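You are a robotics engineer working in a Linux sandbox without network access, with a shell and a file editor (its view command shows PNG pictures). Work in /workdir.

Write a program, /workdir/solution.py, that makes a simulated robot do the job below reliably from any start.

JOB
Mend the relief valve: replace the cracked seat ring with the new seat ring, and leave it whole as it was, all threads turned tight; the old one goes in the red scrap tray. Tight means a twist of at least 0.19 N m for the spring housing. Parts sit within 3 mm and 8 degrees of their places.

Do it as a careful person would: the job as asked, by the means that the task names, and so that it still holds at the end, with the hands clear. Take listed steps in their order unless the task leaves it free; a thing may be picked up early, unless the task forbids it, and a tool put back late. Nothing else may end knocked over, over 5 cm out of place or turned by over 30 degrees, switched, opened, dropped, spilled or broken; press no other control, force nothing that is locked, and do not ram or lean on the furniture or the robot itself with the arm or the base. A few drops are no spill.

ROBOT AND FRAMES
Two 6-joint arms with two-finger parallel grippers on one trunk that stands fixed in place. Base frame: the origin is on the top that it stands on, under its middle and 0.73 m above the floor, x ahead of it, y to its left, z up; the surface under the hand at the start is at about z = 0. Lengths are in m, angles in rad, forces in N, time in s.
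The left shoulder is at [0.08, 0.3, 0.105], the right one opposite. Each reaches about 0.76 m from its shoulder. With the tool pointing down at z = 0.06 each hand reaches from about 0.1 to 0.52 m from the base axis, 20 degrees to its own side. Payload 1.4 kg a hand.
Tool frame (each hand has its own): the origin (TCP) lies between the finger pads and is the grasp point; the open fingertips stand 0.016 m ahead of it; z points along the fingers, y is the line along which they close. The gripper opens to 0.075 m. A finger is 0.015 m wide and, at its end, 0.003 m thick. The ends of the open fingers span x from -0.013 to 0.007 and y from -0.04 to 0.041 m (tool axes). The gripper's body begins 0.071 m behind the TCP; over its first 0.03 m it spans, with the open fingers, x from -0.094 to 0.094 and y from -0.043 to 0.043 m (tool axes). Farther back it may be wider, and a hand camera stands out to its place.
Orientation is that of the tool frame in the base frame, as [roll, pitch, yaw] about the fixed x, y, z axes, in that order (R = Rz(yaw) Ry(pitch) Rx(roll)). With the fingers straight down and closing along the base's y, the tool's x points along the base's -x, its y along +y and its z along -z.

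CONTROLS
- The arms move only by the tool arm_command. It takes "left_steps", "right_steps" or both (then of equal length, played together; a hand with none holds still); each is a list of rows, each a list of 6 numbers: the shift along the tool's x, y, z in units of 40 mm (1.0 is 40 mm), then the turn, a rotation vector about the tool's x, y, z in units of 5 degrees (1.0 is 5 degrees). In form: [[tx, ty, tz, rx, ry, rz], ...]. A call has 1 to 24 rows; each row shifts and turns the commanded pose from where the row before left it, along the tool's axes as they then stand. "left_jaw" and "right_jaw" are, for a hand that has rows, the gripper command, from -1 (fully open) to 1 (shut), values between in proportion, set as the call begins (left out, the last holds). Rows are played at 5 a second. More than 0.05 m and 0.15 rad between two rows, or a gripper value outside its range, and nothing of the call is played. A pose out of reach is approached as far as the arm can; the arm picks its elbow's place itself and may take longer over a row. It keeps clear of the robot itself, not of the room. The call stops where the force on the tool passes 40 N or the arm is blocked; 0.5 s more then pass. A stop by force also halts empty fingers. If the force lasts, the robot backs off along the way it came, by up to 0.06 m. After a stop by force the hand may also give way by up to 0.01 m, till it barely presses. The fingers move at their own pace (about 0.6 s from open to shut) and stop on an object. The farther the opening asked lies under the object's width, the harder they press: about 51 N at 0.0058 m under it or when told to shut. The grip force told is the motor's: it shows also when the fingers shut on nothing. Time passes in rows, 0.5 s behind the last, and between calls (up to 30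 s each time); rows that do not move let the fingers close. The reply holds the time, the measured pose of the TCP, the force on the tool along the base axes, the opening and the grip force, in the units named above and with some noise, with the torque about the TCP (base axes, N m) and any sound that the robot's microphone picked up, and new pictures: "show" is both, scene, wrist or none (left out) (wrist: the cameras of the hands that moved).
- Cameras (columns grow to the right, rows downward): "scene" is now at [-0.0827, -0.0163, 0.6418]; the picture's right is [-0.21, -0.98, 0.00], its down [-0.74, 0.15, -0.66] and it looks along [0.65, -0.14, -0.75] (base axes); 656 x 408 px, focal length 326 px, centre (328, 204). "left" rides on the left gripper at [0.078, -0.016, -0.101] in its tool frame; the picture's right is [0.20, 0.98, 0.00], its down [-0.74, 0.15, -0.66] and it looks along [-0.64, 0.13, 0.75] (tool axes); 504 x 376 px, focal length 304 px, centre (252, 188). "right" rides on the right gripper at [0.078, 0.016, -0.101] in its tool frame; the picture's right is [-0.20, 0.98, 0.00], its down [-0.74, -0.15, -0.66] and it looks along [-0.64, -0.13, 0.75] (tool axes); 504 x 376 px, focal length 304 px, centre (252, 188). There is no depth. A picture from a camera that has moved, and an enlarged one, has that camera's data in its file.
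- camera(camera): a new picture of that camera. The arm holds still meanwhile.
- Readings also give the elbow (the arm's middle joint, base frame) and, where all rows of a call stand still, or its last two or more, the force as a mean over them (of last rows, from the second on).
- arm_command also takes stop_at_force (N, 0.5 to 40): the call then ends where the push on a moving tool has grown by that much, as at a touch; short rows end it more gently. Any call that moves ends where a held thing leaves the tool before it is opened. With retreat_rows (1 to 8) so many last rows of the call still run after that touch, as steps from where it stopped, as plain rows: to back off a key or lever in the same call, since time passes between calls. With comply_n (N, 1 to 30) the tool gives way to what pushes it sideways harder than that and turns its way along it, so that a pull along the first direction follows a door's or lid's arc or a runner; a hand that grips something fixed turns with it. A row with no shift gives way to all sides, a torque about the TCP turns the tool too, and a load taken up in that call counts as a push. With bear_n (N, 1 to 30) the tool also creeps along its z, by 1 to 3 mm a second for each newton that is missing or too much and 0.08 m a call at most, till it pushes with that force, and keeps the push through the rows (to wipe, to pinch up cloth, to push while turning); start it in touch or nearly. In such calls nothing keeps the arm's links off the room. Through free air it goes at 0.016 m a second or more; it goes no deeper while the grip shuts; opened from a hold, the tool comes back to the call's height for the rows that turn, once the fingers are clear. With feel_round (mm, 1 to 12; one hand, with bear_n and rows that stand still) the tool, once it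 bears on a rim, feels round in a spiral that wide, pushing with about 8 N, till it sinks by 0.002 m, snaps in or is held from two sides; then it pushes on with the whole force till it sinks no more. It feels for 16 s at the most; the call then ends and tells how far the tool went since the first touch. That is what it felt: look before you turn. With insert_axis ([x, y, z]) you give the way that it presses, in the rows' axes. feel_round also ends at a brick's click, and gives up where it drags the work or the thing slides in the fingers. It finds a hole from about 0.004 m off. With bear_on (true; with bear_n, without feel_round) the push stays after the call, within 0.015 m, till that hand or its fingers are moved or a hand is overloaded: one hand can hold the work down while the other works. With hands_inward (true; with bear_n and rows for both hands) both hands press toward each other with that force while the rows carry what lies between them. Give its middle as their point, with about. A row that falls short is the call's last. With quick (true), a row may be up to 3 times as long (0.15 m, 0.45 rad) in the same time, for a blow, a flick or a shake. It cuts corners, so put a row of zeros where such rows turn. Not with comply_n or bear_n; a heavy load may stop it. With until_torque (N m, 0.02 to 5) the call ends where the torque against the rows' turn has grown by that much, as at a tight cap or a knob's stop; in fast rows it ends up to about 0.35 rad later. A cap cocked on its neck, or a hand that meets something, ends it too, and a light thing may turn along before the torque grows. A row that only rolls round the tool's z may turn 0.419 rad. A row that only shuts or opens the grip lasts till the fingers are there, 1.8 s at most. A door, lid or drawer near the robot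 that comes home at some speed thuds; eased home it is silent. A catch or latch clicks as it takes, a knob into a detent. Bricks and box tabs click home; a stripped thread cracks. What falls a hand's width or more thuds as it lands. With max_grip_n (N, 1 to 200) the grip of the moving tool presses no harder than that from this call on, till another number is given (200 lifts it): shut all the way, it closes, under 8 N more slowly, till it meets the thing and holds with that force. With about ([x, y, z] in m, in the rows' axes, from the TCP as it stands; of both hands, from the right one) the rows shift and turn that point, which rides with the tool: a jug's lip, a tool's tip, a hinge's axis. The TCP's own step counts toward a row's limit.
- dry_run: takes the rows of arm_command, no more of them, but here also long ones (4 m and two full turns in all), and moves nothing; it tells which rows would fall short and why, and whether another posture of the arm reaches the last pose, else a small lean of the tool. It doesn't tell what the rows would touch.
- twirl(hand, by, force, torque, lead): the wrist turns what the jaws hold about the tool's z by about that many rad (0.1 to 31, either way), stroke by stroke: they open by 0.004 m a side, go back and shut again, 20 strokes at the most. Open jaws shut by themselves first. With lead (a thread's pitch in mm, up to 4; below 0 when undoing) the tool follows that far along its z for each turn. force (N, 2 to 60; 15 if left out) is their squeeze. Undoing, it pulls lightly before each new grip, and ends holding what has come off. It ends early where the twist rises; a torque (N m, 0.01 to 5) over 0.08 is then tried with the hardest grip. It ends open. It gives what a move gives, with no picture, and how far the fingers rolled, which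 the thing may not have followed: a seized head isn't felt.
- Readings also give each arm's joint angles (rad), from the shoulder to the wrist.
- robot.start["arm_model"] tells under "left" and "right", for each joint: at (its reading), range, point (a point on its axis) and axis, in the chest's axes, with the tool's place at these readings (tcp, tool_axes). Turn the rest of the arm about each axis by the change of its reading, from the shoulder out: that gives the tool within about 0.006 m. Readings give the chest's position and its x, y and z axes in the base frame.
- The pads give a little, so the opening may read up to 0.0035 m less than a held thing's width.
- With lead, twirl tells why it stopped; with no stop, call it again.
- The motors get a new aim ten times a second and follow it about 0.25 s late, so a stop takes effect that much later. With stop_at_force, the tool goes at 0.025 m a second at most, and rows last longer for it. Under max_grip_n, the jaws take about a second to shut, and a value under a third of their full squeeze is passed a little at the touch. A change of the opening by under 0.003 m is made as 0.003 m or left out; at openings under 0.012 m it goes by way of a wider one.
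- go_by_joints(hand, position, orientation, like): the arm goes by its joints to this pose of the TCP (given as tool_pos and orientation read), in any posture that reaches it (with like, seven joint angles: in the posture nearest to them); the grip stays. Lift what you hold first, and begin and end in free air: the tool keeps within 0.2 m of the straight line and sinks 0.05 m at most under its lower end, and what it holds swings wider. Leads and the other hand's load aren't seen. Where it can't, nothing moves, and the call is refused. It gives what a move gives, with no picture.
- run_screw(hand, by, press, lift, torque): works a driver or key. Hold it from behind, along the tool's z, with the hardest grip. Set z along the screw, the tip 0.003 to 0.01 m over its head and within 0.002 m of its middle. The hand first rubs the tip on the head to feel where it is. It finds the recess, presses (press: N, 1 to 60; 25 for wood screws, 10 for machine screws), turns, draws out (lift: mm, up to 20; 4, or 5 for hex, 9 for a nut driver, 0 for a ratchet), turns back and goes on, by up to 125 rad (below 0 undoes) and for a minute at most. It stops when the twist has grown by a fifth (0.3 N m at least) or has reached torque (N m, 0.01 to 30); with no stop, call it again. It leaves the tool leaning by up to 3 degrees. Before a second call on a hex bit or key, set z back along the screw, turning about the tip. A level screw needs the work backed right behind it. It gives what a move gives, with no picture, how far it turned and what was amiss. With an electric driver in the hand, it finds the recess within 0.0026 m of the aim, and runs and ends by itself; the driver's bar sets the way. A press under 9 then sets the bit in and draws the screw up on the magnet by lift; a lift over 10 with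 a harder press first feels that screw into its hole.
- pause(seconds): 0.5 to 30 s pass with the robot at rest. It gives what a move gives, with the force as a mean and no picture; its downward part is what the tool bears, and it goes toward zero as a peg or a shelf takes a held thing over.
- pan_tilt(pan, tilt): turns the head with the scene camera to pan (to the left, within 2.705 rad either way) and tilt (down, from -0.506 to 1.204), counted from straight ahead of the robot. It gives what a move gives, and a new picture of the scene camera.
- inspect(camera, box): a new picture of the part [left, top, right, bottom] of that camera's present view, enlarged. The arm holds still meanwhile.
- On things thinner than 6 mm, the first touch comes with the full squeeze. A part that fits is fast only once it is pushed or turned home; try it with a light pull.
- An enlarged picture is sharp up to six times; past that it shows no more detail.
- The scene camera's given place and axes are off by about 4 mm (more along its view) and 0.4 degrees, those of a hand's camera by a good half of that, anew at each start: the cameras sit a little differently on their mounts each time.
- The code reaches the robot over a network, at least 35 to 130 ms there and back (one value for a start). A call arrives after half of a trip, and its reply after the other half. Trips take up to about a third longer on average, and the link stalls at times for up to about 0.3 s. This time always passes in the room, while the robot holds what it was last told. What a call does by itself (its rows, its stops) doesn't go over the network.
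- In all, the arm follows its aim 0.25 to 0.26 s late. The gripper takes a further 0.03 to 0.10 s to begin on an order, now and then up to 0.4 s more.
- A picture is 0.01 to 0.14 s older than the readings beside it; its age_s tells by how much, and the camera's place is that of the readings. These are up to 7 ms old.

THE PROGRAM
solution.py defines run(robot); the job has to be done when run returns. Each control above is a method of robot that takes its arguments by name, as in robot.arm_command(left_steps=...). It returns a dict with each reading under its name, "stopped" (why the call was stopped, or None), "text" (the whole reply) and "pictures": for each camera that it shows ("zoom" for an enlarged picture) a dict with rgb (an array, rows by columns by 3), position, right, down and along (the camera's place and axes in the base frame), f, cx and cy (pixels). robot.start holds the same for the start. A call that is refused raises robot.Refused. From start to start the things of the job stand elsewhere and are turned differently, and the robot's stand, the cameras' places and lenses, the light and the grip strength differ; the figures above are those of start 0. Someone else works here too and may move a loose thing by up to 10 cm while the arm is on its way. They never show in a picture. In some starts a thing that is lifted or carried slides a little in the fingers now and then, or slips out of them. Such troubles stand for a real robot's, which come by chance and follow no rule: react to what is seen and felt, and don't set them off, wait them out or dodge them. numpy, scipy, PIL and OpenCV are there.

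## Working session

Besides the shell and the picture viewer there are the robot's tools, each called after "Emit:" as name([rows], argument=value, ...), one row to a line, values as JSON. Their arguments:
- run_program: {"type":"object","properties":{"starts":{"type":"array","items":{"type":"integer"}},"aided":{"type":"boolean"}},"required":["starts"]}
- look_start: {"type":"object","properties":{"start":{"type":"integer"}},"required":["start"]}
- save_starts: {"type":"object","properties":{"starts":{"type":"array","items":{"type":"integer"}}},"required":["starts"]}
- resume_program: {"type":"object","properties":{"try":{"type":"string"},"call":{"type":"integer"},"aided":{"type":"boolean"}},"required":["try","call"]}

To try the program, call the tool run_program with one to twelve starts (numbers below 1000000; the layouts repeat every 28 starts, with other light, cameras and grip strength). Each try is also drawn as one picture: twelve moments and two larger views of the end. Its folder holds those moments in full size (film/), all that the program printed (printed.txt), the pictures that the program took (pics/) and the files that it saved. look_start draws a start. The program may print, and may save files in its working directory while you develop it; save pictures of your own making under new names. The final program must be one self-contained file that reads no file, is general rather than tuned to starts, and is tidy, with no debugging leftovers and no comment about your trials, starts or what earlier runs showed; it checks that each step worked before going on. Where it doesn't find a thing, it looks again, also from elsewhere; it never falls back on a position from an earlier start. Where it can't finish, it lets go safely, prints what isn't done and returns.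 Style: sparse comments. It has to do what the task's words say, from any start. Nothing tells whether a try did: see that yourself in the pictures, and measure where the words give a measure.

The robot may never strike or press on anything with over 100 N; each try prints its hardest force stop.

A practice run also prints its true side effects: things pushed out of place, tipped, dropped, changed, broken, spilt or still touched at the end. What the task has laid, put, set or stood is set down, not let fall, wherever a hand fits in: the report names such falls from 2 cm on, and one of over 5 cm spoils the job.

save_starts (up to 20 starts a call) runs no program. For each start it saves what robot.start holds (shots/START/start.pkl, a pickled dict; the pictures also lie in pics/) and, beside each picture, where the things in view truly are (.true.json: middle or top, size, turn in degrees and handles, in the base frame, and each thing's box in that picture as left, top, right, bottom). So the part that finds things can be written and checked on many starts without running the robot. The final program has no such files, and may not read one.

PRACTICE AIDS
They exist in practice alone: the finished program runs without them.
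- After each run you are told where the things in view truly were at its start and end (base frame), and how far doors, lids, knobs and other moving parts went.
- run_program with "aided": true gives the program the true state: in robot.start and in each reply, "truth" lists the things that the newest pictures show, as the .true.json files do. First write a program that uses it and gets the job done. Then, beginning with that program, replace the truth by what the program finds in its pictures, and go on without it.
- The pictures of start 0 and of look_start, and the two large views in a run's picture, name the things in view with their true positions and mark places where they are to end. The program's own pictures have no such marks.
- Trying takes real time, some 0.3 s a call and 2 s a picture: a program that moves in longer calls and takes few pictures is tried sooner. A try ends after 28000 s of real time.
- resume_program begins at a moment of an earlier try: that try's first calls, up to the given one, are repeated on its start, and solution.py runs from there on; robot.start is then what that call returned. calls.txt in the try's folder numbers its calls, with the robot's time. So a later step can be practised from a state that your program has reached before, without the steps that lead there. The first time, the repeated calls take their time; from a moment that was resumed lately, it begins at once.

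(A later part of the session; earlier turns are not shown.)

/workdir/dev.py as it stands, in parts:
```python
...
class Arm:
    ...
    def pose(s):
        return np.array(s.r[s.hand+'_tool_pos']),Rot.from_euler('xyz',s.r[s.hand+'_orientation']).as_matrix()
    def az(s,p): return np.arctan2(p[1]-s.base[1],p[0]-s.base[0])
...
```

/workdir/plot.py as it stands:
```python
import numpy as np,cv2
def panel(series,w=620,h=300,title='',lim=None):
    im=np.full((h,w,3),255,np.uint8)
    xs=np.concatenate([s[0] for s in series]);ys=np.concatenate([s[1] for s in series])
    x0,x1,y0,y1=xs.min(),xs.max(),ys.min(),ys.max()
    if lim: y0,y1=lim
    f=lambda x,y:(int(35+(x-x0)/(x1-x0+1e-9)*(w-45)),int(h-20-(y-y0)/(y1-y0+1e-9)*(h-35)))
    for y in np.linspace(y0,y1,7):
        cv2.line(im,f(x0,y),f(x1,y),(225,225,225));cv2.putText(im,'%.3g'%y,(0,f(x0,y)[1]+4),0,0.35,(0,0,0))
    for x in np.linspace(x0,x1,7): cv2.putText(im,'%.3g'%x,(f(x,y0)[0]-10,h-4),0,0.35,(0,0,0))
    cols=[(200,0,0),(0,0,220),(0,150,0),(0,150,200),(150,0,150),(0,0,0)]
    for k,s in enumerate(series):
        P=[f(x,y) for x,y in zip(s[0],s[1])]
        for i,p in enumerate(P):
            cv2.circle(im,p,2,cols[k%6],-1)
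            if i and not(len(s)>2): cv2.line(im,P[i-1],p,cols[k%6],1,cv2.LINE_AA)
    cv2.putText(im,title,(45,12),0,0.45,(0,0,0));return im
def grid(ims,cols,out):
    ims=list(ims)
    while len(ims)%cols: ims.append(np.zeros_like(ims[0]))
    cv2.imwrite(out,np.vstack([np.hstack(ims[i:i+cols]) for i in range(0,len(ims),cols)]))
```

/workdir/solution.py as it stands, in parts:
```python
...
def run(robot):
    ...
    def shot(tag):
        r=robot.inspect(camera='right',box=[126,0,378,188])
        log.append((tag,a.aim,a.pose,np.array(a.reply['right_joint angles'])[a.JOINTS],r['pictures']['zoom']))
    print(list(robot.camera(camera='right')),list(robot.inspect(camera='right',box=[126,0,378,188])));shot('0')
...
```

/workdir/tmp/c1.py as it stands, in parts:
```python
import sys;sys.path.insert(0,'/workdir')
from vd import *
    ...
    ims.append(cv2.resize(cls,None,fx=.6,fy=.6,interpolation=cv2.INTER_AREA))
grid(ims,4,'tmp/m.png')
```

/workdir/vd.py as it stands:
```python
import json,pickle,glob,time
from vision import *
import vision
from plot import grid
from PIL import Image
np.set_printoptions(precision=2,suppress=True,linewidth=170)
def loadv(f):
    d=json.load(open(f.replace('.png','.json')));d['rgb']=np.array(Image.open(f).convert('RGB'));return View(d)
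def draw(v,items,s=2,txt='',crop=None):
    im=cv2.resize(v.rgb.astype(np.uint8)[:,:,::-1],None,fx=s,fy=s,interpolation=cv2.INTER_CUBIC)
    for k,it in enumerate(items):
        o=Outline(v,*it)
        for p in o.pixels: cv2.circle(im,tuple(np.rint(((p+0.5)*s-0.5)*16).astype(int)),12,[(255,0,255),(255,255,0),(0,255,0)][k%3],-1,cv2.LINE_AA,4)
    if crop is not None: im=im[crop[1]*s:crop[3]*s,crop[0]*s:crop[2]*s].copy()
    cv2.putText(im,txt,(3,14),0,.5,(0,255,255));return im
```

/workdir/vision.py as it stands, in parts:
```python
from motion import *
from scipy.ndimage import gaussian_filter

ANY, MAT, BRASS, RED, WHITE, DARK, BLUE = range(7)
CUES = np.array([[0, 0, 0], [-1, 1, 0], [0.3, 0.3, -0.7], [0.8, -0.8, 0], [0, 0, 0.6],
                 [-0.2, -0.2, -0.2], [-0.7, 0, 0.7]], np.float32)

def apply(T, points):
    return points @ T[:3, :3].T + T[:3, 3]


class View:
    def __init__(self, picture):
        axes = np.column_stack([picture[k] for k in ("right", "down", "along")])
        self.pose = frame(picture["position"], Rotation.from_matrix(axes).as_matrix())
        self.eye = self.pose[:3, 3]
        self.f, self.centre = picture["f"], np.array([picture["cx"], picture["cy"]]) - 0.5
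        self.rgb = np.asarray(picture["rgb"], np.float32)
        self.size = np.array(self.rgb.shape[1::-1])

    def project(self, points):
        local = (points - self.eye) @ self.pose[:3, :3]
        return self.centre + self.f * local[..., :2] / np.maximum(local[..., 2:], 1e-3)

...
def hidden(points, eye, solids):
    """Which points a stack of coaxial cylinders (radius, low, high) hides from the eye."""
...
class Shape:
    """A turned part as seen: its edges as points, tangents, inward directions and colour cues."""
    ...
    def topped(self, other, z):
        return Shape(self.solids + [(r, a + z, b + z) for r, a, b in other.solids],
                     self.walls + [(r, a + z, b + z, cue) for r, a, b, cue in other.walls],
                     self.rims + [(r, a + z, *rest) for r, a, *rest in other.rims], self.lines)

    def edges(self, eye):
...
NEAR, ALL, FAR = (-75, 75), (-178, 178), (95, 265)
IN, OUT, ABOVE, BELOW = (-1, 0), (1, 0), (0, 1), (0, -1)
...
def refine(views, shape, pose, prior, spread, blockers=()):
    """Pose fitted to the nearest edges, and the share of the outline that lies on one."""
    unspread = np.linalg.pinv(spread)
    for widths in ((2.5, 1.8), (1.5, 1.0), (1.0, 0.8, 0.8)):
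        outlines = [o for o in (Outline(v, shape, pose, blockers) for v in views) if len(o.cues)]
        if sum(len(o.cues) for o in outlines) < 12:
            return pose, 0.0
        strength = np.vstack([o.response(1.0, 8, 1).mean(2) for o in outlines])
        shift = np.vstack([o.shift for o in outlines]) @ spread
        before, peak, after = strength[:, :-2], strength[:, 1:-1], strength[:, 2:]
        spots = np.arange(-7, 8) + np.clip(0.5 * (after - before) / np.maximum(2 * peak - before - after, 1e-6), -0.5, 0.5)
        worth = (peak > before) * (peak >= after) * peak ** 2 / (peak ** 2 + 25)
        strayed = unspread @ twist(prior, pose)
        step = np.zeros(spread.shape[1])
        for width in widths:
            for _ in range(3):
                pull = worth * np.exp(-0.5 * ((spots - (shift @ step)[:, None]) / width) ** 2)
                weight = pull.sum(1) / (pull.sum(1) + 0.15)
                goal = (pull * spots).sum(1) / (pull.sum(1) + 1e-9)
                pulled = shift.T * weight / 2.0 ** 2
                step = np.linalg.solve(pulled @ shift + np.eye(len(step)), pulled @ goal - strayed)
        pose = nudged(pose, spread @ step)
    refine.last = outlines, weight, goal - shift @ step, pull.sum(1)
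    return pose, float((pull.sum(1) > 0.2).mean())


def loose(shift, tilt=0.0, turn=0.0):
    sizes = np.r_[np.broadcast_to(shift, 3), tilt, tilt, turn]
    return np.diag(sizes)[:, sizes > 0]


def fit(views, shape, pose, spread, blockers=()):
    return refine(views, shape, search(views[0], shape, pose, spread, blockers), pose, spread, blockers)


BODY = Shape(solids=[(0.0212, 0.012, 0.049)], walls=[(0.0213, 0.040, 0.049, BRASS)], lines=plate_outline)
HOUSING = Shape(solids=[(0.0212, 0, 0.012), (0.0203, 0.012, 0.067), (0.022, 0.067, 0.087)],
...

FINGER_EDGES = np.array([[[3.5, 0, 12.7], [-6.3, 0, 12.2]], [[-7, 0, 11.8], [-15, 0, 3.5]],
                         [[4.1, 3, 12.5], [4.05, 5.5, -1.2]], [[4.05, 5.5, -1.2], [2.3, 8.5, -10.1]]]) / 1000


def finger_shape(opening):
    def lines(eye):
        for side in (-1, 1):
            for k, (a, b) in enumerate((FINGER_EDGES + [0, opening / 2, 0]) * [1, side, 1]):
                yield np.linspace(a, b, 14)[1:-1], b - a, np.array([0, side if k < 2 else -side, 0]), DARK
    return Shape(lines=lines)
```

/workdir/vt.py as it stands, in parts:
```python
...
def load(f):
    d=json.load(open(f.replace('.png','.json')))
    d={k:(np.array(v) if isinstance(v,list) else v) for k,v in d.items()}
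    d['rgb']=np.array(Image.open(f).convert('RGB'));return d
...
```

```bash
cd /workdir; mkdir -p old; cp motion.py vision.py vd.py ba.py old/
cat > motion.py <<'E'
import numpy as np
import cv2
from numpy.linalg import inv, norm
from scipy.ndimage import distance_transform_edt, gaussian_filter
from scipy.spatial import ConvexHull
from scipy.spatial.transform import Rotation

UP = np.array([0.0, 0.0, 1.0])


class Trouble(Exception):
    pass


def rot(v):
    return cv2.Rodrigues(np.asarray(v, float))[0]


def frame(p, R=np.eye(3)):
    T = np.eye(4)
    T[:3, :3], T[:3, 3] = R, p
    return T


def apply(T, points):
    return np.asarray(points) @ T[:3, :3].T + T[:3, 3]


def twist(A, B):
    return np.r_[B[:3, 3] - A[:3, 3], Rotation.from_matrix(B[:3, :3] @ A[:3, :3].T).as_rotvec()]


def nudged(T, step):
    step = np.r_[step, np.zeros(6 - len(step))]
    return frame(T[:3, 3] + step[:3], rot(step[3:]) @ T[:3, :3])


def raised(T, by):
    return nudged(T, by * UP)


def turned(T, angle, about):
    about = np.r_[about[:2], 0]
    return frame(about, rot(angle * UP)) @ frame(-about) @ T


def tool(point, heading, lean, at=(0, 0, 0)):
    """Tool pose that leans toward the heading and has its own point `at` on the given point."""
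    return frame(point, rot([0, 0, heading]) @ rot([0, -lean, 0]) @ np.diag([-1.0, 1.0, -1.0])) @ frame(-np.array(at))


class Arm:
    """Kinematics with a model of the readings' errors, and moves that allow for sag and friction."""
    JOINTS = [0, 1, 3, 4, 5, 6]
    DRAG = np.array([4.0, 7.5, 6.0, 8.0, 7.5, 5.5]) * 1e-3

    def __init__(self, robot, name):
        self.robot, self.name = robot, name
        model, chest = robot.start["arm_model"][name], np.array(robot.start["chest position"])
        self.zero, self.limits, self.points, self.axes = (
            np.array(model[k])[self.JOINTS] for k in ("at", "range", "point", "axis"))
        self.points = self.points + chest
        self.axes /= norm(self.axes, axis=1)[:, None]
        self.home = frame(model["tcp"] + chest, Rotation.from_matrix(np.transpose(model["tool_axes"])).as_matrix())
        self.base = self.points[0, :2]
        self.offsets, self.shift, self.sag = np.zeros(6), np.zeros(3), np.zeros(6)
        self.read(robot.start)
        self.aim = self.q.copy()

    def read(self, reply):
        self.reply = reply
        R = Rotation.from_euler("xyz", reply[self.name + "_orientation"]).as_matrix()
        angles = np.array(reply[self.name + "_joint angles"])[self.JOINTS]
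        self.q = self.solve(frame(reply[self.name + "_tool_pos"], R), angles, self.chain)[0]
        self.opening = reply[self.name + "_opening"]

    def chain(self, q):
        R, t, axes, points = np.eye(3), np.zeros(3), [], []
        for axis, point, angle in zip(self.axes, self.points, q - self.zero):
            axes.append(R @ axis)
            points.append(R @ point + t)
            R = R @ rot(axis * angle)
            t = points[-1] - R @ point
        T = frame(t, R) @ self.home
        return T, np.vstack([np.cross(axes, T[:3, 3] - points).T, np.transpose(axes)])

    def forward(self, q):
        T, J = self.chain(q + self.offsets)
        return frame(self.shift) @ T, J

    @property
    def pose(self):
        return self.forward(self.q)[0]

    def solve(self, T, q=None, model=None):
        """Joint angles for a pose, and their distance from the nearest joint limit."""
        if q is None:
            q = self.zero + np.eye(6)[0] * self.axes[0, 2] * self.bearing(T[:3, 3])
        for _ in range(25):
            now, J = (model or self.forward)(q)
            miss = twist(now, T)
            if np.abs(miss).max() < 1e-5:
                return q, min((q - self.limits[:, 0]).min(), (self.limits[:, 1] - q).min())
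            step = np.linalg.solve(J.T @ J + 1e-6 * np.eye(6), J.T @ miss)
            q = q + step * min(1.0, 0.5 / np.abs(step).max())
        return q, -1.0

    def bearing(self, p):
        return np.arctan2(p[1] - self.base[1], p[0] - self.base[0])

    def send(self, aims, jaw=None, **options):
        if jaw is not None:
            options[self.name + "_jaw"] = float(np.clip(1 - jaw / 0.0375, -1, 1))
        last, rows = self.chain(self.aim)[0], []
        for aim in aims:
            T = self.chain(aim)[0]
            step = twist(last, T)
            parts = int(max(norm(step[:3]) / 0.049, norm(step[3:]) / 0.149)) + 1
            for i in range(parts):
                R = nudged(last, step * i / parts)[:3, :3]
                rows.append((np.r_[R.T @ step[:3] / 0.04, np.degrees(R.T @ step[3:]) / 5] / parts).tolist())
            last = T
        for first in range(0, len(rows), 24):
            self.read(self.robot.arm_command(**{self.name + "_steps": rows[first:first + 24]}, **options))
            if self.reply["stopped"]:
                self.aim = self.q.copy()
                return False
        self.aim = aims[-1]
        return True

    def follow(self, path, free=True, **options):
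        """Runs through joint postures, aiming past each by the joints' sag and friction."""
        before, q, way, lead, aims = self.q, self.q, np.zeros(6), self.aim - self.q, []
        for posture in path:
            moving = np.abs(posture - q) > 7e-4
            way = np.where(moving, np.sign(posture - q), way)
            lead = np.where(moving, self.sag + self.DRAG * way, lead)
            q = np.where(moving, posture, q)
            aims.append(q + lead)
        done = self.send(aims, **options)
        if done and free:
            gain = 1.0 if np.abs(self.q - before).max() > 0.06 else 0.5
            self.sag += gain * np.abs(way) * (self.aim - self.q - self.DRAG * way - self.sag)
        return done

    def route(self, goals, step, turn):
        """Postures through the goals; the way curves round the arm's base."""
        path, T = [self.q], self.pose
        for goal in goals:
            swing = self.bearing(goal[:3, 3]) - self.bearing(T[:3, 3])
            way, whole = twist(T, turned(goal, -swing, self.base)), twist(T, goal)
            n = int(max(norm(whole[:3]) / step, norm(whole[3:]) / turn)) + 1
            for s in np.arange(1, n + 1) / n:
                q, margin = self.solve(turned(nudged(T, way * s), swing * s, self.base), path[-1])
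                if margin < -0.15:
                    raise Trouble(f"the {self.name} arm cannot reach where it has to go")
                path.append(np.clip(q, self.limits[:, 0] + 0.015, self.limits[:, 1] - 0.015))
            T = goal
        return path[1:]

    def move(self, *goals, step=0.025, turn=0.1, **options):
        return self.follow(self.route(goals, step, turn), **options)

    def settle(self, goal, within=0.001):
        for _ in range(4):
            miss = twist(self.pose, goal)
            if norm(miss[:3]) < within and norm(miss[3:]) < 10 * within:
                break
            self.move(goal)

    def shift_point(self, at, by, rows=1, **options):
        """Shifts a point of the tool with shoulder and wrist alone, the finest way that the arm has."""
        joints, q, path = [1, 3, 4], self.q, []
        for _ in range(rows):
            T, J = self.forward(q)
            slopes = J[:3] + np.cross(J[3:].T, T[:3, :3] @ at).T
            q = q.copy()
            q[joints] += np.linalg.solve(slopes[:, joints], np.asarray(by) / rows)
            path.append(q)
        return self.follow(path, **options)

    def jaws(self, opening, force=200):
        self.send([self.aim] * (6 if opening == 0 else 2), jaw=opening, max_grip_n=force)
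E
python - <<'E'
import re
s=open('/workdir/vision.py').read()
s=s.replace("from motion import *\nfrom scipy.ndimage import gaussian_filter\n","from motion import *\n")
s=s.replace('''def apply(T, points):
    return points @ T[:3, :3].T + T[:3, 3]


''','')
s=s.replace('''        self.eye = self.pose[:3, 3]
''','')
s=s.replace('''    def project(self, points):''','''    @property
    def eye(self):
        return self.pose[:3, 3]

    def project(self, points):''')
s=s.replace("[0, 0, 0.6],","[0.5, -0.5, 0.6],")
s=s.replace('''            return pose, 0.0
''','''            return pose, 0.0, None
''')
s=s.replace('''    return pose, float((pull.sum(1) > 0.2).mean())''','''    edges = np.vstack([o.shift for o in outlines])
    return pose, float((pull.sum(1) > 0.2).mean()), (edges.T * weight / 2.0 ** 2) @ edges''')
s=s.replace('''def finger_shape(opening):
    def lines(eye):
        for side in (-1, 1):
            for k, (a, b) in enumerate((FINGER_EDGES + [0, opening / 2, 0]) * [1, side, 1]):''','''def finger_shape(opening):
    def lines(eye):
        for side in (-1, 1):
            for k, (a, b) in enumerate((FINGER_EDGES + [0, opening / 2, 0]) * [1, side, 1]):''')
s=s.replace('''np.array([[[3.5, 0, 12.7], [-6.3, 0, 12.2]], [[-7, 0, 11.8], [-15, 0, 3.5]],
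                         [[4.1, 3, 12.5], [4.05, 5.5, -1.2]], [[4.05, 5.5, -1.2], [2.3, 8.5, -10.1]]]) / 1000''','''np.array([[[5, 0, 15.7], [-4.8, 0, 15.2]], [[-5.5, 0, 14.8], [-13.5, 0, 6.5]],
                         [[5.6, 3, 15.5], [5.55, 5.5, 1.8]], [[5.55, 5.5, 1.8], [3.8, 8.5, -7.1]]]) / 1000''')
open('/workdir/vision.py','w').write(s)
E
cat > tmp/f1.py <<'E'
import sys;sys.path.insert(0,'/workdir')
from vd import *
HULL=np.array([[5,0,16],[-5,0,15.5],[5.6,3,16],[-5,3,15.5],[5.5,0,-60],[5.5,30,-60],[-55,0,-40],[-55,0,-60],[-30,30,-60]])/1e3
ims=[]
for f,name,op in (('runs/011_start1/pics/245_left.png','left',0.075),('runs/011_start1/pics/262_left.png','left',0.0245),('runs/010_start1/pics/235_right.png','right',0.0275),('runs/009_start1/pics/205_right.png','right',0.075)):
    s=pickle.load(open('shots/1/start.pkl','rb'))
    T=frame(s[name+'_tool_pos'],Rotation.from_euler('xyz',s[name+'_orientation']).as_matrix())
    v0=View(s['pictures'][name]);seen,sup,_=fit([v0],finger_shape(0.075),T,loose(0.004));print(sup,(inv(T)@seen)[:3,3]*1e3)
    v=loadv(f);v.pose=inv(seen)@v0.pose
    im=draw(v,[(finger_shape(op),np.eye(4))],2)
    for side in(-1,1):
        P=v.project((HULL+[0,op/2,0])*[1,side,1])*2
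        cv2.polylines(im,[cv2.convexHull(P.astype(np.int32))],True,(0,255,255))
        for k,p in enumerate(P): cv2.putText(im,str(k),tuple(p.astype(int)),0,.5,(0,0,255))
    ims.append(im)
grid(ims,2,'tmp/m.png')
E
python tmp/f1.py
```

```text
1.0 [ 2.02 -0.02 -2.83]
1.0 [ 2.02 -0.02 -2.83]
0.8854166666666666 [ 0.68  0.25 -3.25]
0.8854166666666666 [ 0.68  0.25 -3.25]
```

View /workdir/tmp/m.png

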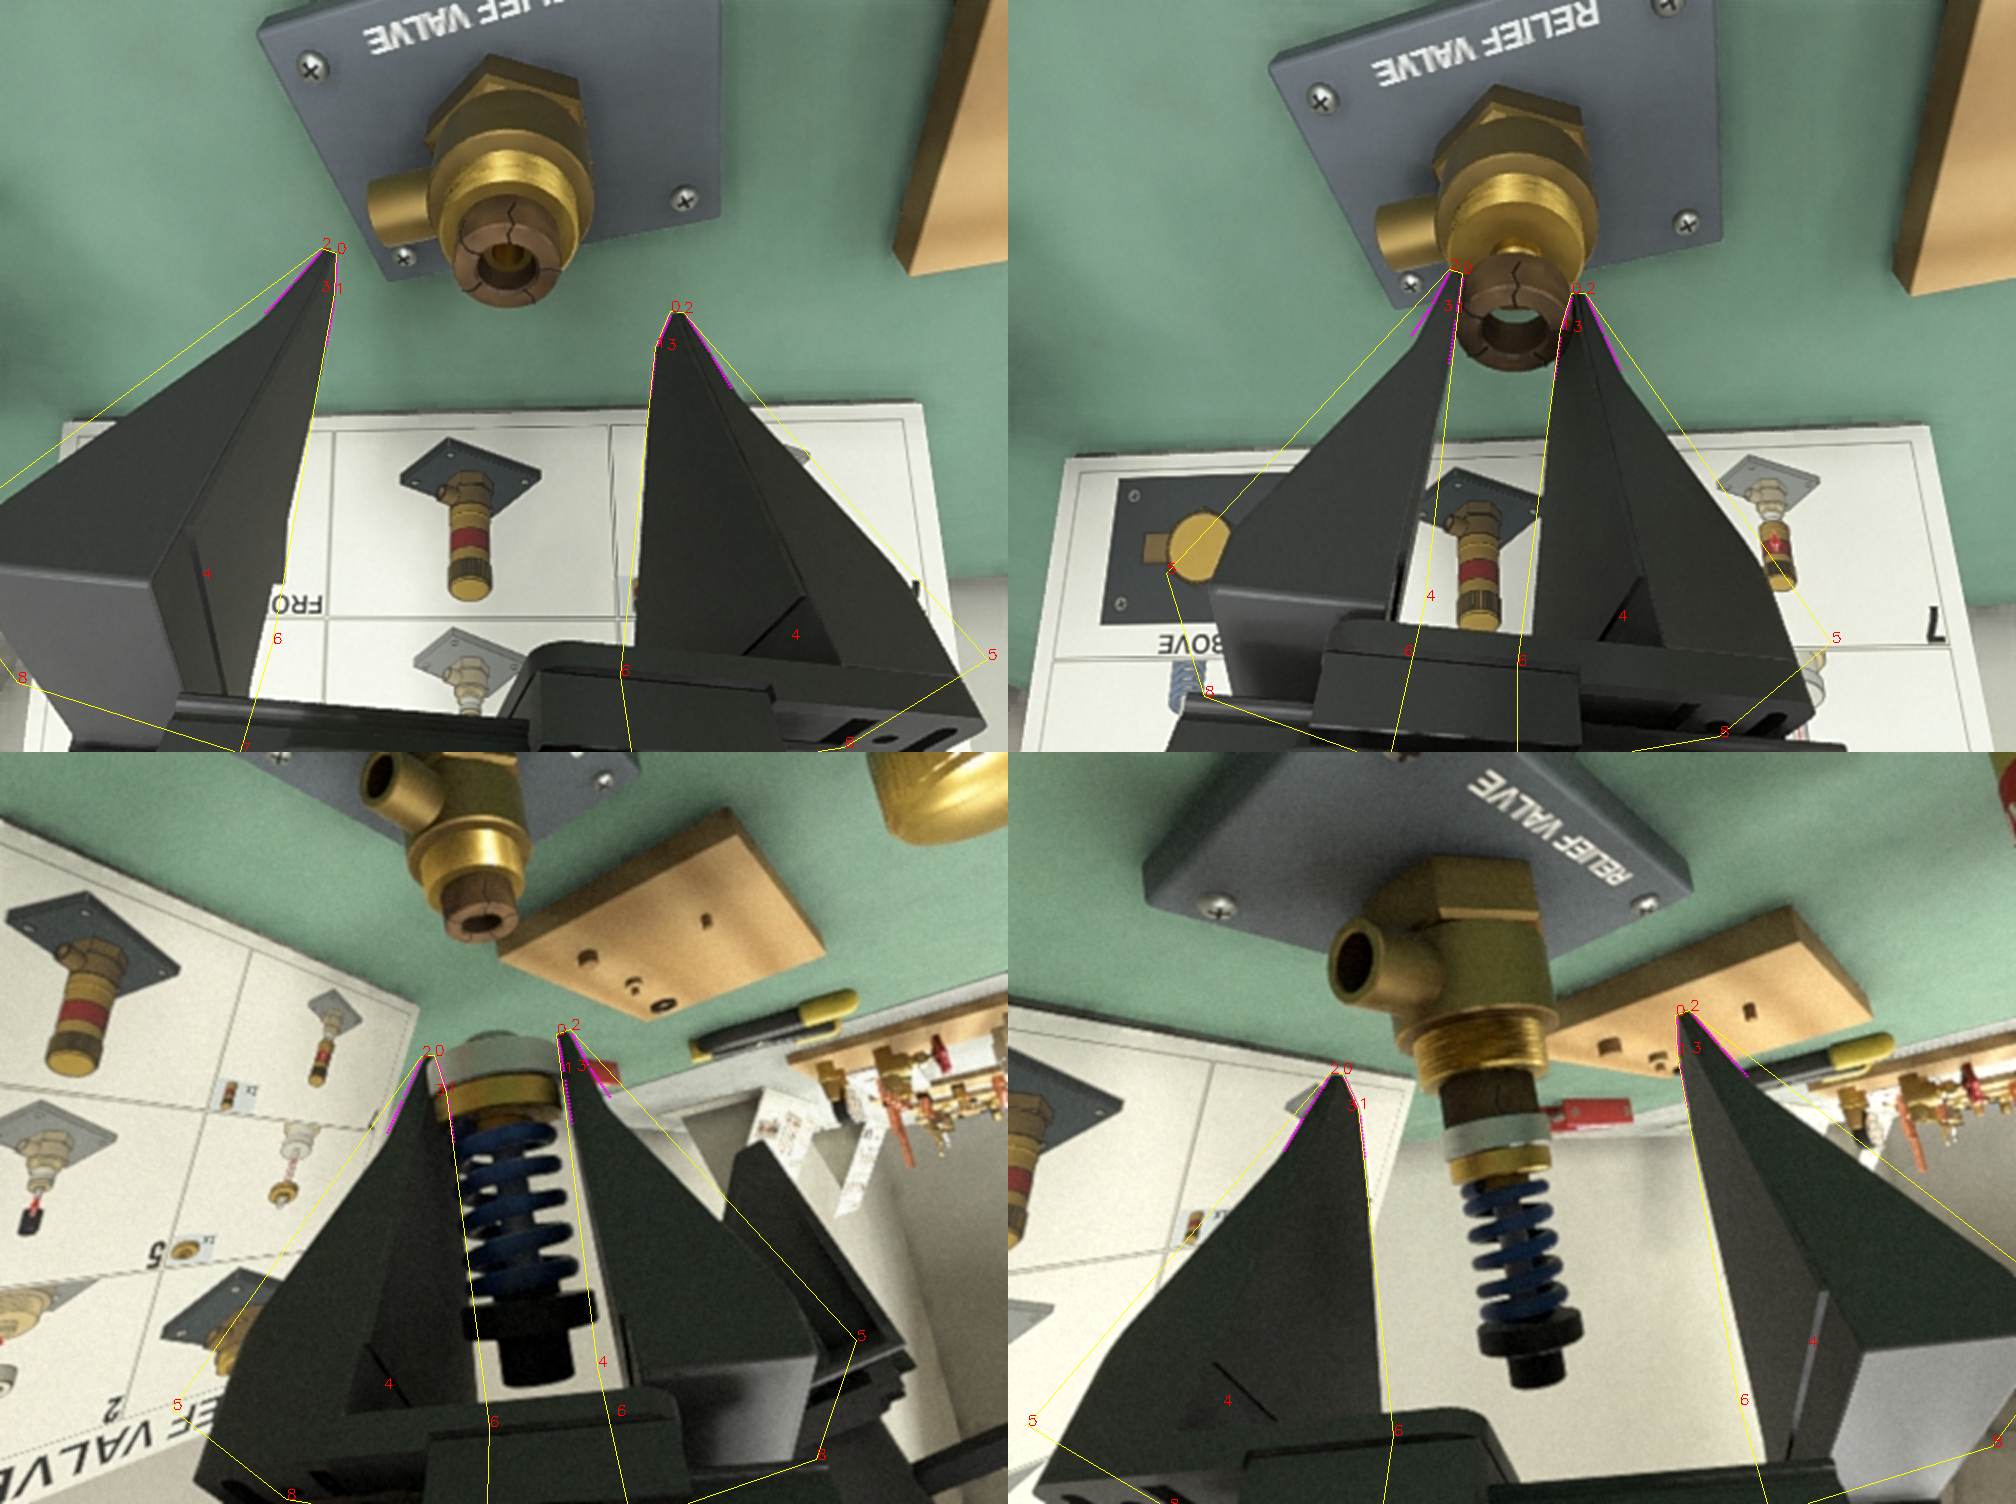

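```bash
cd /workdir; python - <<'E'
s=open('/workdir/vision.py').read()
i=s.index('BODY = Shape(')
j=s.index('FINGER_EDGES')
s=s[:i]+'''def ring_shape(cue):
    return Shape(solids=[(0.0124, 0, 0.0115)], walls=[(0.0125, 0.001, 0.011, cue)],
                 rims=[(0.0125, 0.0005, ABOVE, NEAR, cue), (0.0123, 0.0116, IN, FAR, cue), (0.0072, 0.012, OUT, ALL, ANY)])


BODY = Shape(solids=[(0.0212, 0.012, 0.049)], walls=[(0.0213, 0.040, 0.049, BRASS)], lines=plate_outline)
BOSS = BODY.topped(Shape(solids=[(0.016, 0.05, 0.062)], walls=[(0.01696, 0.052, 0.060, ANY)],
                         rims=[(0.02144, 0.04927, ABOVE, NEAR, ANY), (0.01665, 0.05, ABOVE, NEAR, ANY),
                               (0.01613, 0.062, IN, ALL, ANY)]), 0)
HOUSING = Shape(solids=[(0.0212, 0, 0.012), (0.0203, 0.012, 0.067), (0.022, 0.067, 0.087)],
                walls=[(0.0213, 0.001, 0.011, BRASS), (0.0204, 0.018, 0.029, BRASS), (0.0207, 0.032, 0.051, RED),
                       (0.0204, 0.054, 0.061, BRASS), (0.0222, 0.069, 0.086, BRASS)],
                rims=[(0.0207, 0.0306, ABOVE, NEAR, RED), (0.0207, 0.0524, BELOW, NEAR, RED),
                      (0.020, 0.0913, IN, (115, 245), BRASS)])
STACK = Shape(solids=[(0.0139, 0, 0.0064), (0.0128, 0.007, 0.0124), (0.011, 0.013, 0.048), (0.0128, 0.048, 0.054)],
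              walls=[(0.014, 0.0005, 0.006, ANY), (0.0129, 0.0075, 0.012, BRASS), (0.0115, 0.02, 0.044, BLUE),
                     (0.013, 0.049, 0.054, DARK)],
              rims=[(0.014, -0.0002, ABOVE, NEAR, WHITE), (0.014, 0.0064, BELOW, NEAR, ANY),
                    (0.0129, 0.00704, ABOVE, NEAR, BRASS), (0.0129, 0.0124, BELOW, NEAR, ANY)])
NEW_RING, OLD_RING = ring_shape(WHITE), ring_shape(ANY)
SHOULDER, SEAT, SEAT_TOP, THREAD_START = 0.05, 0.062, 0.074, 0.056
CLOSED = BODY.topped(HOUSING, SHOULDER)

'''+s[j:]
s+='''

FINGER_HULL = np.array([[5, 0, 16], [-5, 0, 15.5], [5.6, 3, 16], [-5, 3, 15.5], [14, 0, -62], [14, 25, -62],
                        [-55, 0, -40], [-55, 0, -62], [-30, 25, -62]]) / 1000


def convex_blocker(corners):
    planes = ConvexHull(corners).equations

    def blocks(points, eye):
        height, slope = points @ planes[:, :3].T + planes[:, 3], (eye - points) @ planes[:, :3].T + 1e-12
        cross = -height / slope
        return np.where(slope < 0, cross, 0).max(1) < np.where(slope > 0, cross, 1).min(1)
    return blocks


def shape_blocker(shape, pose):
    return lambda points, eye: hidden(apply(inv(pose), points), apply(inv(pose), eye), shape.solids)


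def around(pose, radius, low, high):
    return apply(pose, [[radius * np.cos(a), radius * np.sin(a), z] for a in np.arange(8) * np.pi / 4 for z in (low, high)])


def take(robot, camera, lens, points=None):
    """A picture, enlarged round the given points."""
    if points is None:
        return View(robot.camera(camera=camera)["pictures"][camera])
    pixels = lens.project(points)
    low = np.clip(pixels.min(0), 0, lens.size - 64)
    high = np.clip(pixels.max(0), low + 64, lens.size)
    return View(robot.inspect(camera=camera, box=[int(v) for v in (*low, *high)])["pictures"]["zoom"])


class Hand(Arm):
    """An arm with its camera; each sight of the valve corrects the model of the arm."""

    def __init__(self, robot, name):
        super().__init__(robot, name)
        self.lens = View(robot.start["pictures"][name])
        self.mount = self.camera = inv(self.pose) @ self.lens.pose
        self.doubt = np.diag(np.r_[[0.03] * 6, 0.005, 0.005, 0.002] ** 2)
        self.sighted = self.q

    def look(self, points=None):
        self.lens.pose = self.pose @ self.camera
        view = take(self.robot, self.name, self.lens, points)
        self.q = self.solve(view.pose @ inv(self.mount), self.q, self.chain)[0]
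        view.pose = self.pose @ self.camera
        return view

    def fingers(self):
        hull = FINGER_HULL + [0, self.opening / 2, 0]
        return [convex_blocker(apply(self.pose, hull * [1, side, 1])) for side in (-1, 1)]

    def find_fingers(self):
        reach = self.opening / 2 + 0.015
        view = self.look(apply(self.pose, [[0.008, y, z] for y in (-reach, reach) for z in (-0.015, 0.028)]))
        seen, support, _ = fit([view], finger_shape(self.opening), self.pose, loose(0.003))
        if support > 0.6:
            self.camera = inv(seen) @ view.pose
        return support > 0.6

    def slopes(self, point):
        T, J = self.forward(self.q)
        return np.vstack([np.hstack([J[:3] + np.cross(J[3:].T, point - T[:3, 3]).T, np.eye(3)]), np.pad(J[3:], ((0, 0), (0, 3)))])

    def sight(self, view, shape, pose, blockers=()):
        """Corrects the arm's model, and the view with it, from a thing whose pose is known."""
        drift = 0.002 + 0.004 * min(np.abs(self.q - self.sighted).max(), 1.0)
        doubt = self.doubt + np.diag(np.r_[[drift] * 6, [0.0005] * 3] ** 2)
        G = self.slopes(pose[:3, 3])
        seen, support, knowledge = fit([view], shape, pose, np.linalg.cholesky(G @ doubt @ G.T), [*self.fingers(), *blockers])
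        if support < 0.55:
            return False
        true = pose @ inv(seen) @ self.pose
        H = self.slopes(true[:3, 3])
        for _ in range(3):
            step = doubt @ H.T @ np.linalg.solve(H @ doubt @ H.T, twist(self.pose, true))
            self.offsets, self.shift = self.offsets + step[:6], self.shift + step[6:]
        self.doubt, self.sighted = inv(inv(doubt) + G.T @ knowledge @ G), self.q
        view.pose = self.pose @ self.camera
        return True


class Bench:
    """One view of the table, sorted by colour and laid out flat."""
    CELL, CORNER = 0.002, np.array([-0.02, -0.62])
    PLACES = np.stack(np.mgrid[:360, :700], -1) * CELL + CORNER

    def __init__(self, view):
        self.view = view
        rgb = cv2.GaussianBlur(view.rgb, (0, 0), 0.8) + 6
        green = (rgb[..., 1] > 1.07 * rgb[..., 0]) & (rgb[..., 1] > 1.04 * rgb[..., 2]) & (rgb[..., 1] > 50)
        tone = np.log(rgb / (np.median(rgb[green], 0) if green.mean() > 0.01 else rgb.mean() * np.array([0.9, 1.1, 0.92])))
        light = tone[..., 1]
        warm, cool = tone[..., 0] - light, tone[..., 2] - light
        self.mat = (np.abs(warm) < 0.075) & (np.abs(cool) < 0.09) & (light > -0.9) & (light < 0.35)
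        self.red = (warm > 0.75) & (cool > -0.35)
        self.brass = (warm > 0.25) & (cool < -0.3)
        self.pale = (warm > 0.09) & (warm < 0.35) & (cool > -0.1) & (light > -0.1)
        self.brown = (warm > 0.35) & (warm < 0.8) & (cool > -0.3) & (light < -0.25)

    def flat(self, mask, z, nearer=0.0):
        toward = self.view.eye[:2] - self.PLACES
        places = self.PLACES + nearer * toward / (norm(toward, axis=-1, keepdims=True) + 1e-9)
        pixels = self.view.project(np.dstack([places, np.full(places.shape[:2], z)]))
        return cv2.remap(mask.astype(np.float32), pixels.astype(np.float32), None, cv2.INTER_LINEAR)

    def share(self, layer, inner, outer):
        n = int(outer / self.CELL)
        distance = np.hypot(*np.mgrid[-n:n + 1, -n:n + 1]) * self.CELL
        kernel = ((distance >= inner) & (distance <= outer)).astype(np.float32)
        return cv2.filter2D(layer, -1, kernel / kernel.sum())

    def peaks(self, score, least, z):
        for _ in range(4):
            best = np.unravel_index(score.argmax(), score.shape)
            if score[best] < least:
                return
            yield frame([*self.PLACES[best], z])
            score = score * (norm(self.PLACES - self.PLACES[best], axis=-1) > 0.03)

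    def housings(self, z):
        bands = [self.share(self.flat(mask, z + height, 0.02), 0, 0.008)
                 for mask, height in ((self.brass, 0.016), (self.red | self.pale, 0.041), (self.red, 0.041), (self.brass, 0.075))]
        return self.peaks(np.prod(bands, 0), 0.04, z)

    def rings(self, colour, z=0.0):
        ring, mat = self.flat(colour, z + 0.009), self.flat(self.mat, z + 0.006)
        score = self.share(ring, 0.006, 0.013) - self.share(ring, 0.02, 0.026)
        return self.peaks(score * self.share(mat, 0.02, 0.03), 0.1, z)

    def tray(self):
        red = self.flat(self.red, 0.035) * self.flat(self.red, 0.002)
        evidence = red - np.maximum(self.flat(self.mat, 0.035), self.flat(self.mat, 0.002))
        grid, best = np.stack(np.mgrid[-42:43, -42:43], -1) * self.CELL, (0.25, None)
        for yaw in np.arange(18) * np.pi / 18:
            kernel = (np.abs(grid @ rot(yaw * UP)[:2, :2]) < [0.065, 0.05]).all(-1).astype(np.float32)
            score = cv2.filter2D(evidence, -1, kernel / kernel.sum())
            if score.max() > best[0]:
                best = score.max(), frame([*self.PLACES[score > score.max() - 0.005].mean(0), 0], rot(yaw * UP))
        return best[1]
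'''
open('/workdir/vision.py','w').write(s)
E
cat > tmp/s1.py <<'E'
import sys;sys.path.insert(0,'/workdir')
from vd import *
for i in range(14):
    v=loadv(f'shots/{i}/pics/000_scene.png');tr={t['name']:t for t in json.load(open(f'shots/{i}/pics/000_scene.true.json'))['things']}
    t0=time.time();b=Bench(v)
    H=list(b.housings(0.05));R=list(b.rings(b.pale));T=b.tray();B=list(b.rings(b.brown))
    e=lambda P,n:((P[:2,3]-tr[n]['centre'][:2])*1e3).round() if n in tr else P[:2,3]
    print(i,'H',[e(h,'spring housing') for h in H],'R',[e(r,'new seat ring') for r in R],'T',e(T,'red scrap tray'),round(np.degrees(np.arctan2(T[1,0],T[0,0]))-tr['red scrap tray']['yaw'])%180,'B',len(B),round(time.time()-t0,2))
E
python tmp/s1.py | sed 's/array//g'
```

```text
0 H [([ 6., -0.])] R [([0.48, 0.1 ]), ([ 0.49, -0.09]), ([ 0.49, -0.12]), ([ 0.49, -0.21])] T [ 8. -2.] 179 B 2 0.66
1 H [([12.,  2.])] R [([11.,  2.]), ([ 213., -176.]), ([-225.,  -54.]), ([253.,  34.])] T [12.  1.] 177 B 1 0.59
2 H [([ 4., -2.]), ([-106.,  700.])] R [([ 3., -4.]), ([273., 102.]), ([267., -90.]), ([269.,  48.])] T [ 3. -7.] 4 B 3 0.66
3 H [([ 2., 12.])] R [([4., 9.]), ([ 276., -137.]), ([-258.,   33.]), ([254.,  69.])] T [5. 9.] 177 B 0 0.59
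4 H [([ 4., -2.])] R [([5., 1.]), ([-201.,  577.]), ([313.,  53.]), ([ 297., -137.])] T [5. 1.] 3 B 2 0.63
5 H [([  4., -12.])] R [([ 3., -9.]), ([213., -95.]), ([211., 305.]), ([-247.,  159.])] T [  4. -10.] 177 B 3 0.63
6 H [([2., 8.])] R [([5., 2.]), ([ 245., -350.]), ([-215., -184.]), ([315.,  40.])] T [ 2. -2.] 4 B 1 0.57
7 H [([10.,  0.])] R [([9., 2.]), ([ 213., -148.]), ([173.,  60.]), ([149., 194.])] T [ 9. -0.] 5 B 1 0.54
8 H [([-6.,  6.])] R [([-6.,  2.]), ([  54., -156.]), ([-418.,  -16.]), ([50., 54.])] T [-5.  3.] 0 B 1 0.49
9 H [([0., 2.])] R [([-1.,  7.]), ([  69., -263.]), ([ 39., 131.]), ([-439.,   25.])] T [0. 7.] 177 B 2 0.53
10 H [([-4., -6.])] R [([-4.,  0.]), ([  74., -142.]), ([ 96., 210.]), ([-400.,   30.])] T [-6.  0.] 2 B 2 0.51
11 H [([-6.,  4.]), ([-122.,  692.])] R [([-6.,  4.]), ([ 90., 164.]), ([-404.,  150.]), ([ 88., 110.])] T [-3.  2.] 0 B 3 0.55
12 H [([ 4., -0.])] R [([ 7., -4.]), ([121., 126.]), ([-143.,  478.]), ([127., -64.])] T [ 7. -4.] 5 B 2 0.52
13 H [([4., 2.]), ([-108.,  702.])] R [([ 4., -1.]), ([ 202., -265.]), ([288., 123.]), ([-226.,  -19.])] T [ 4. -0.] 3 B 3 0.6
```

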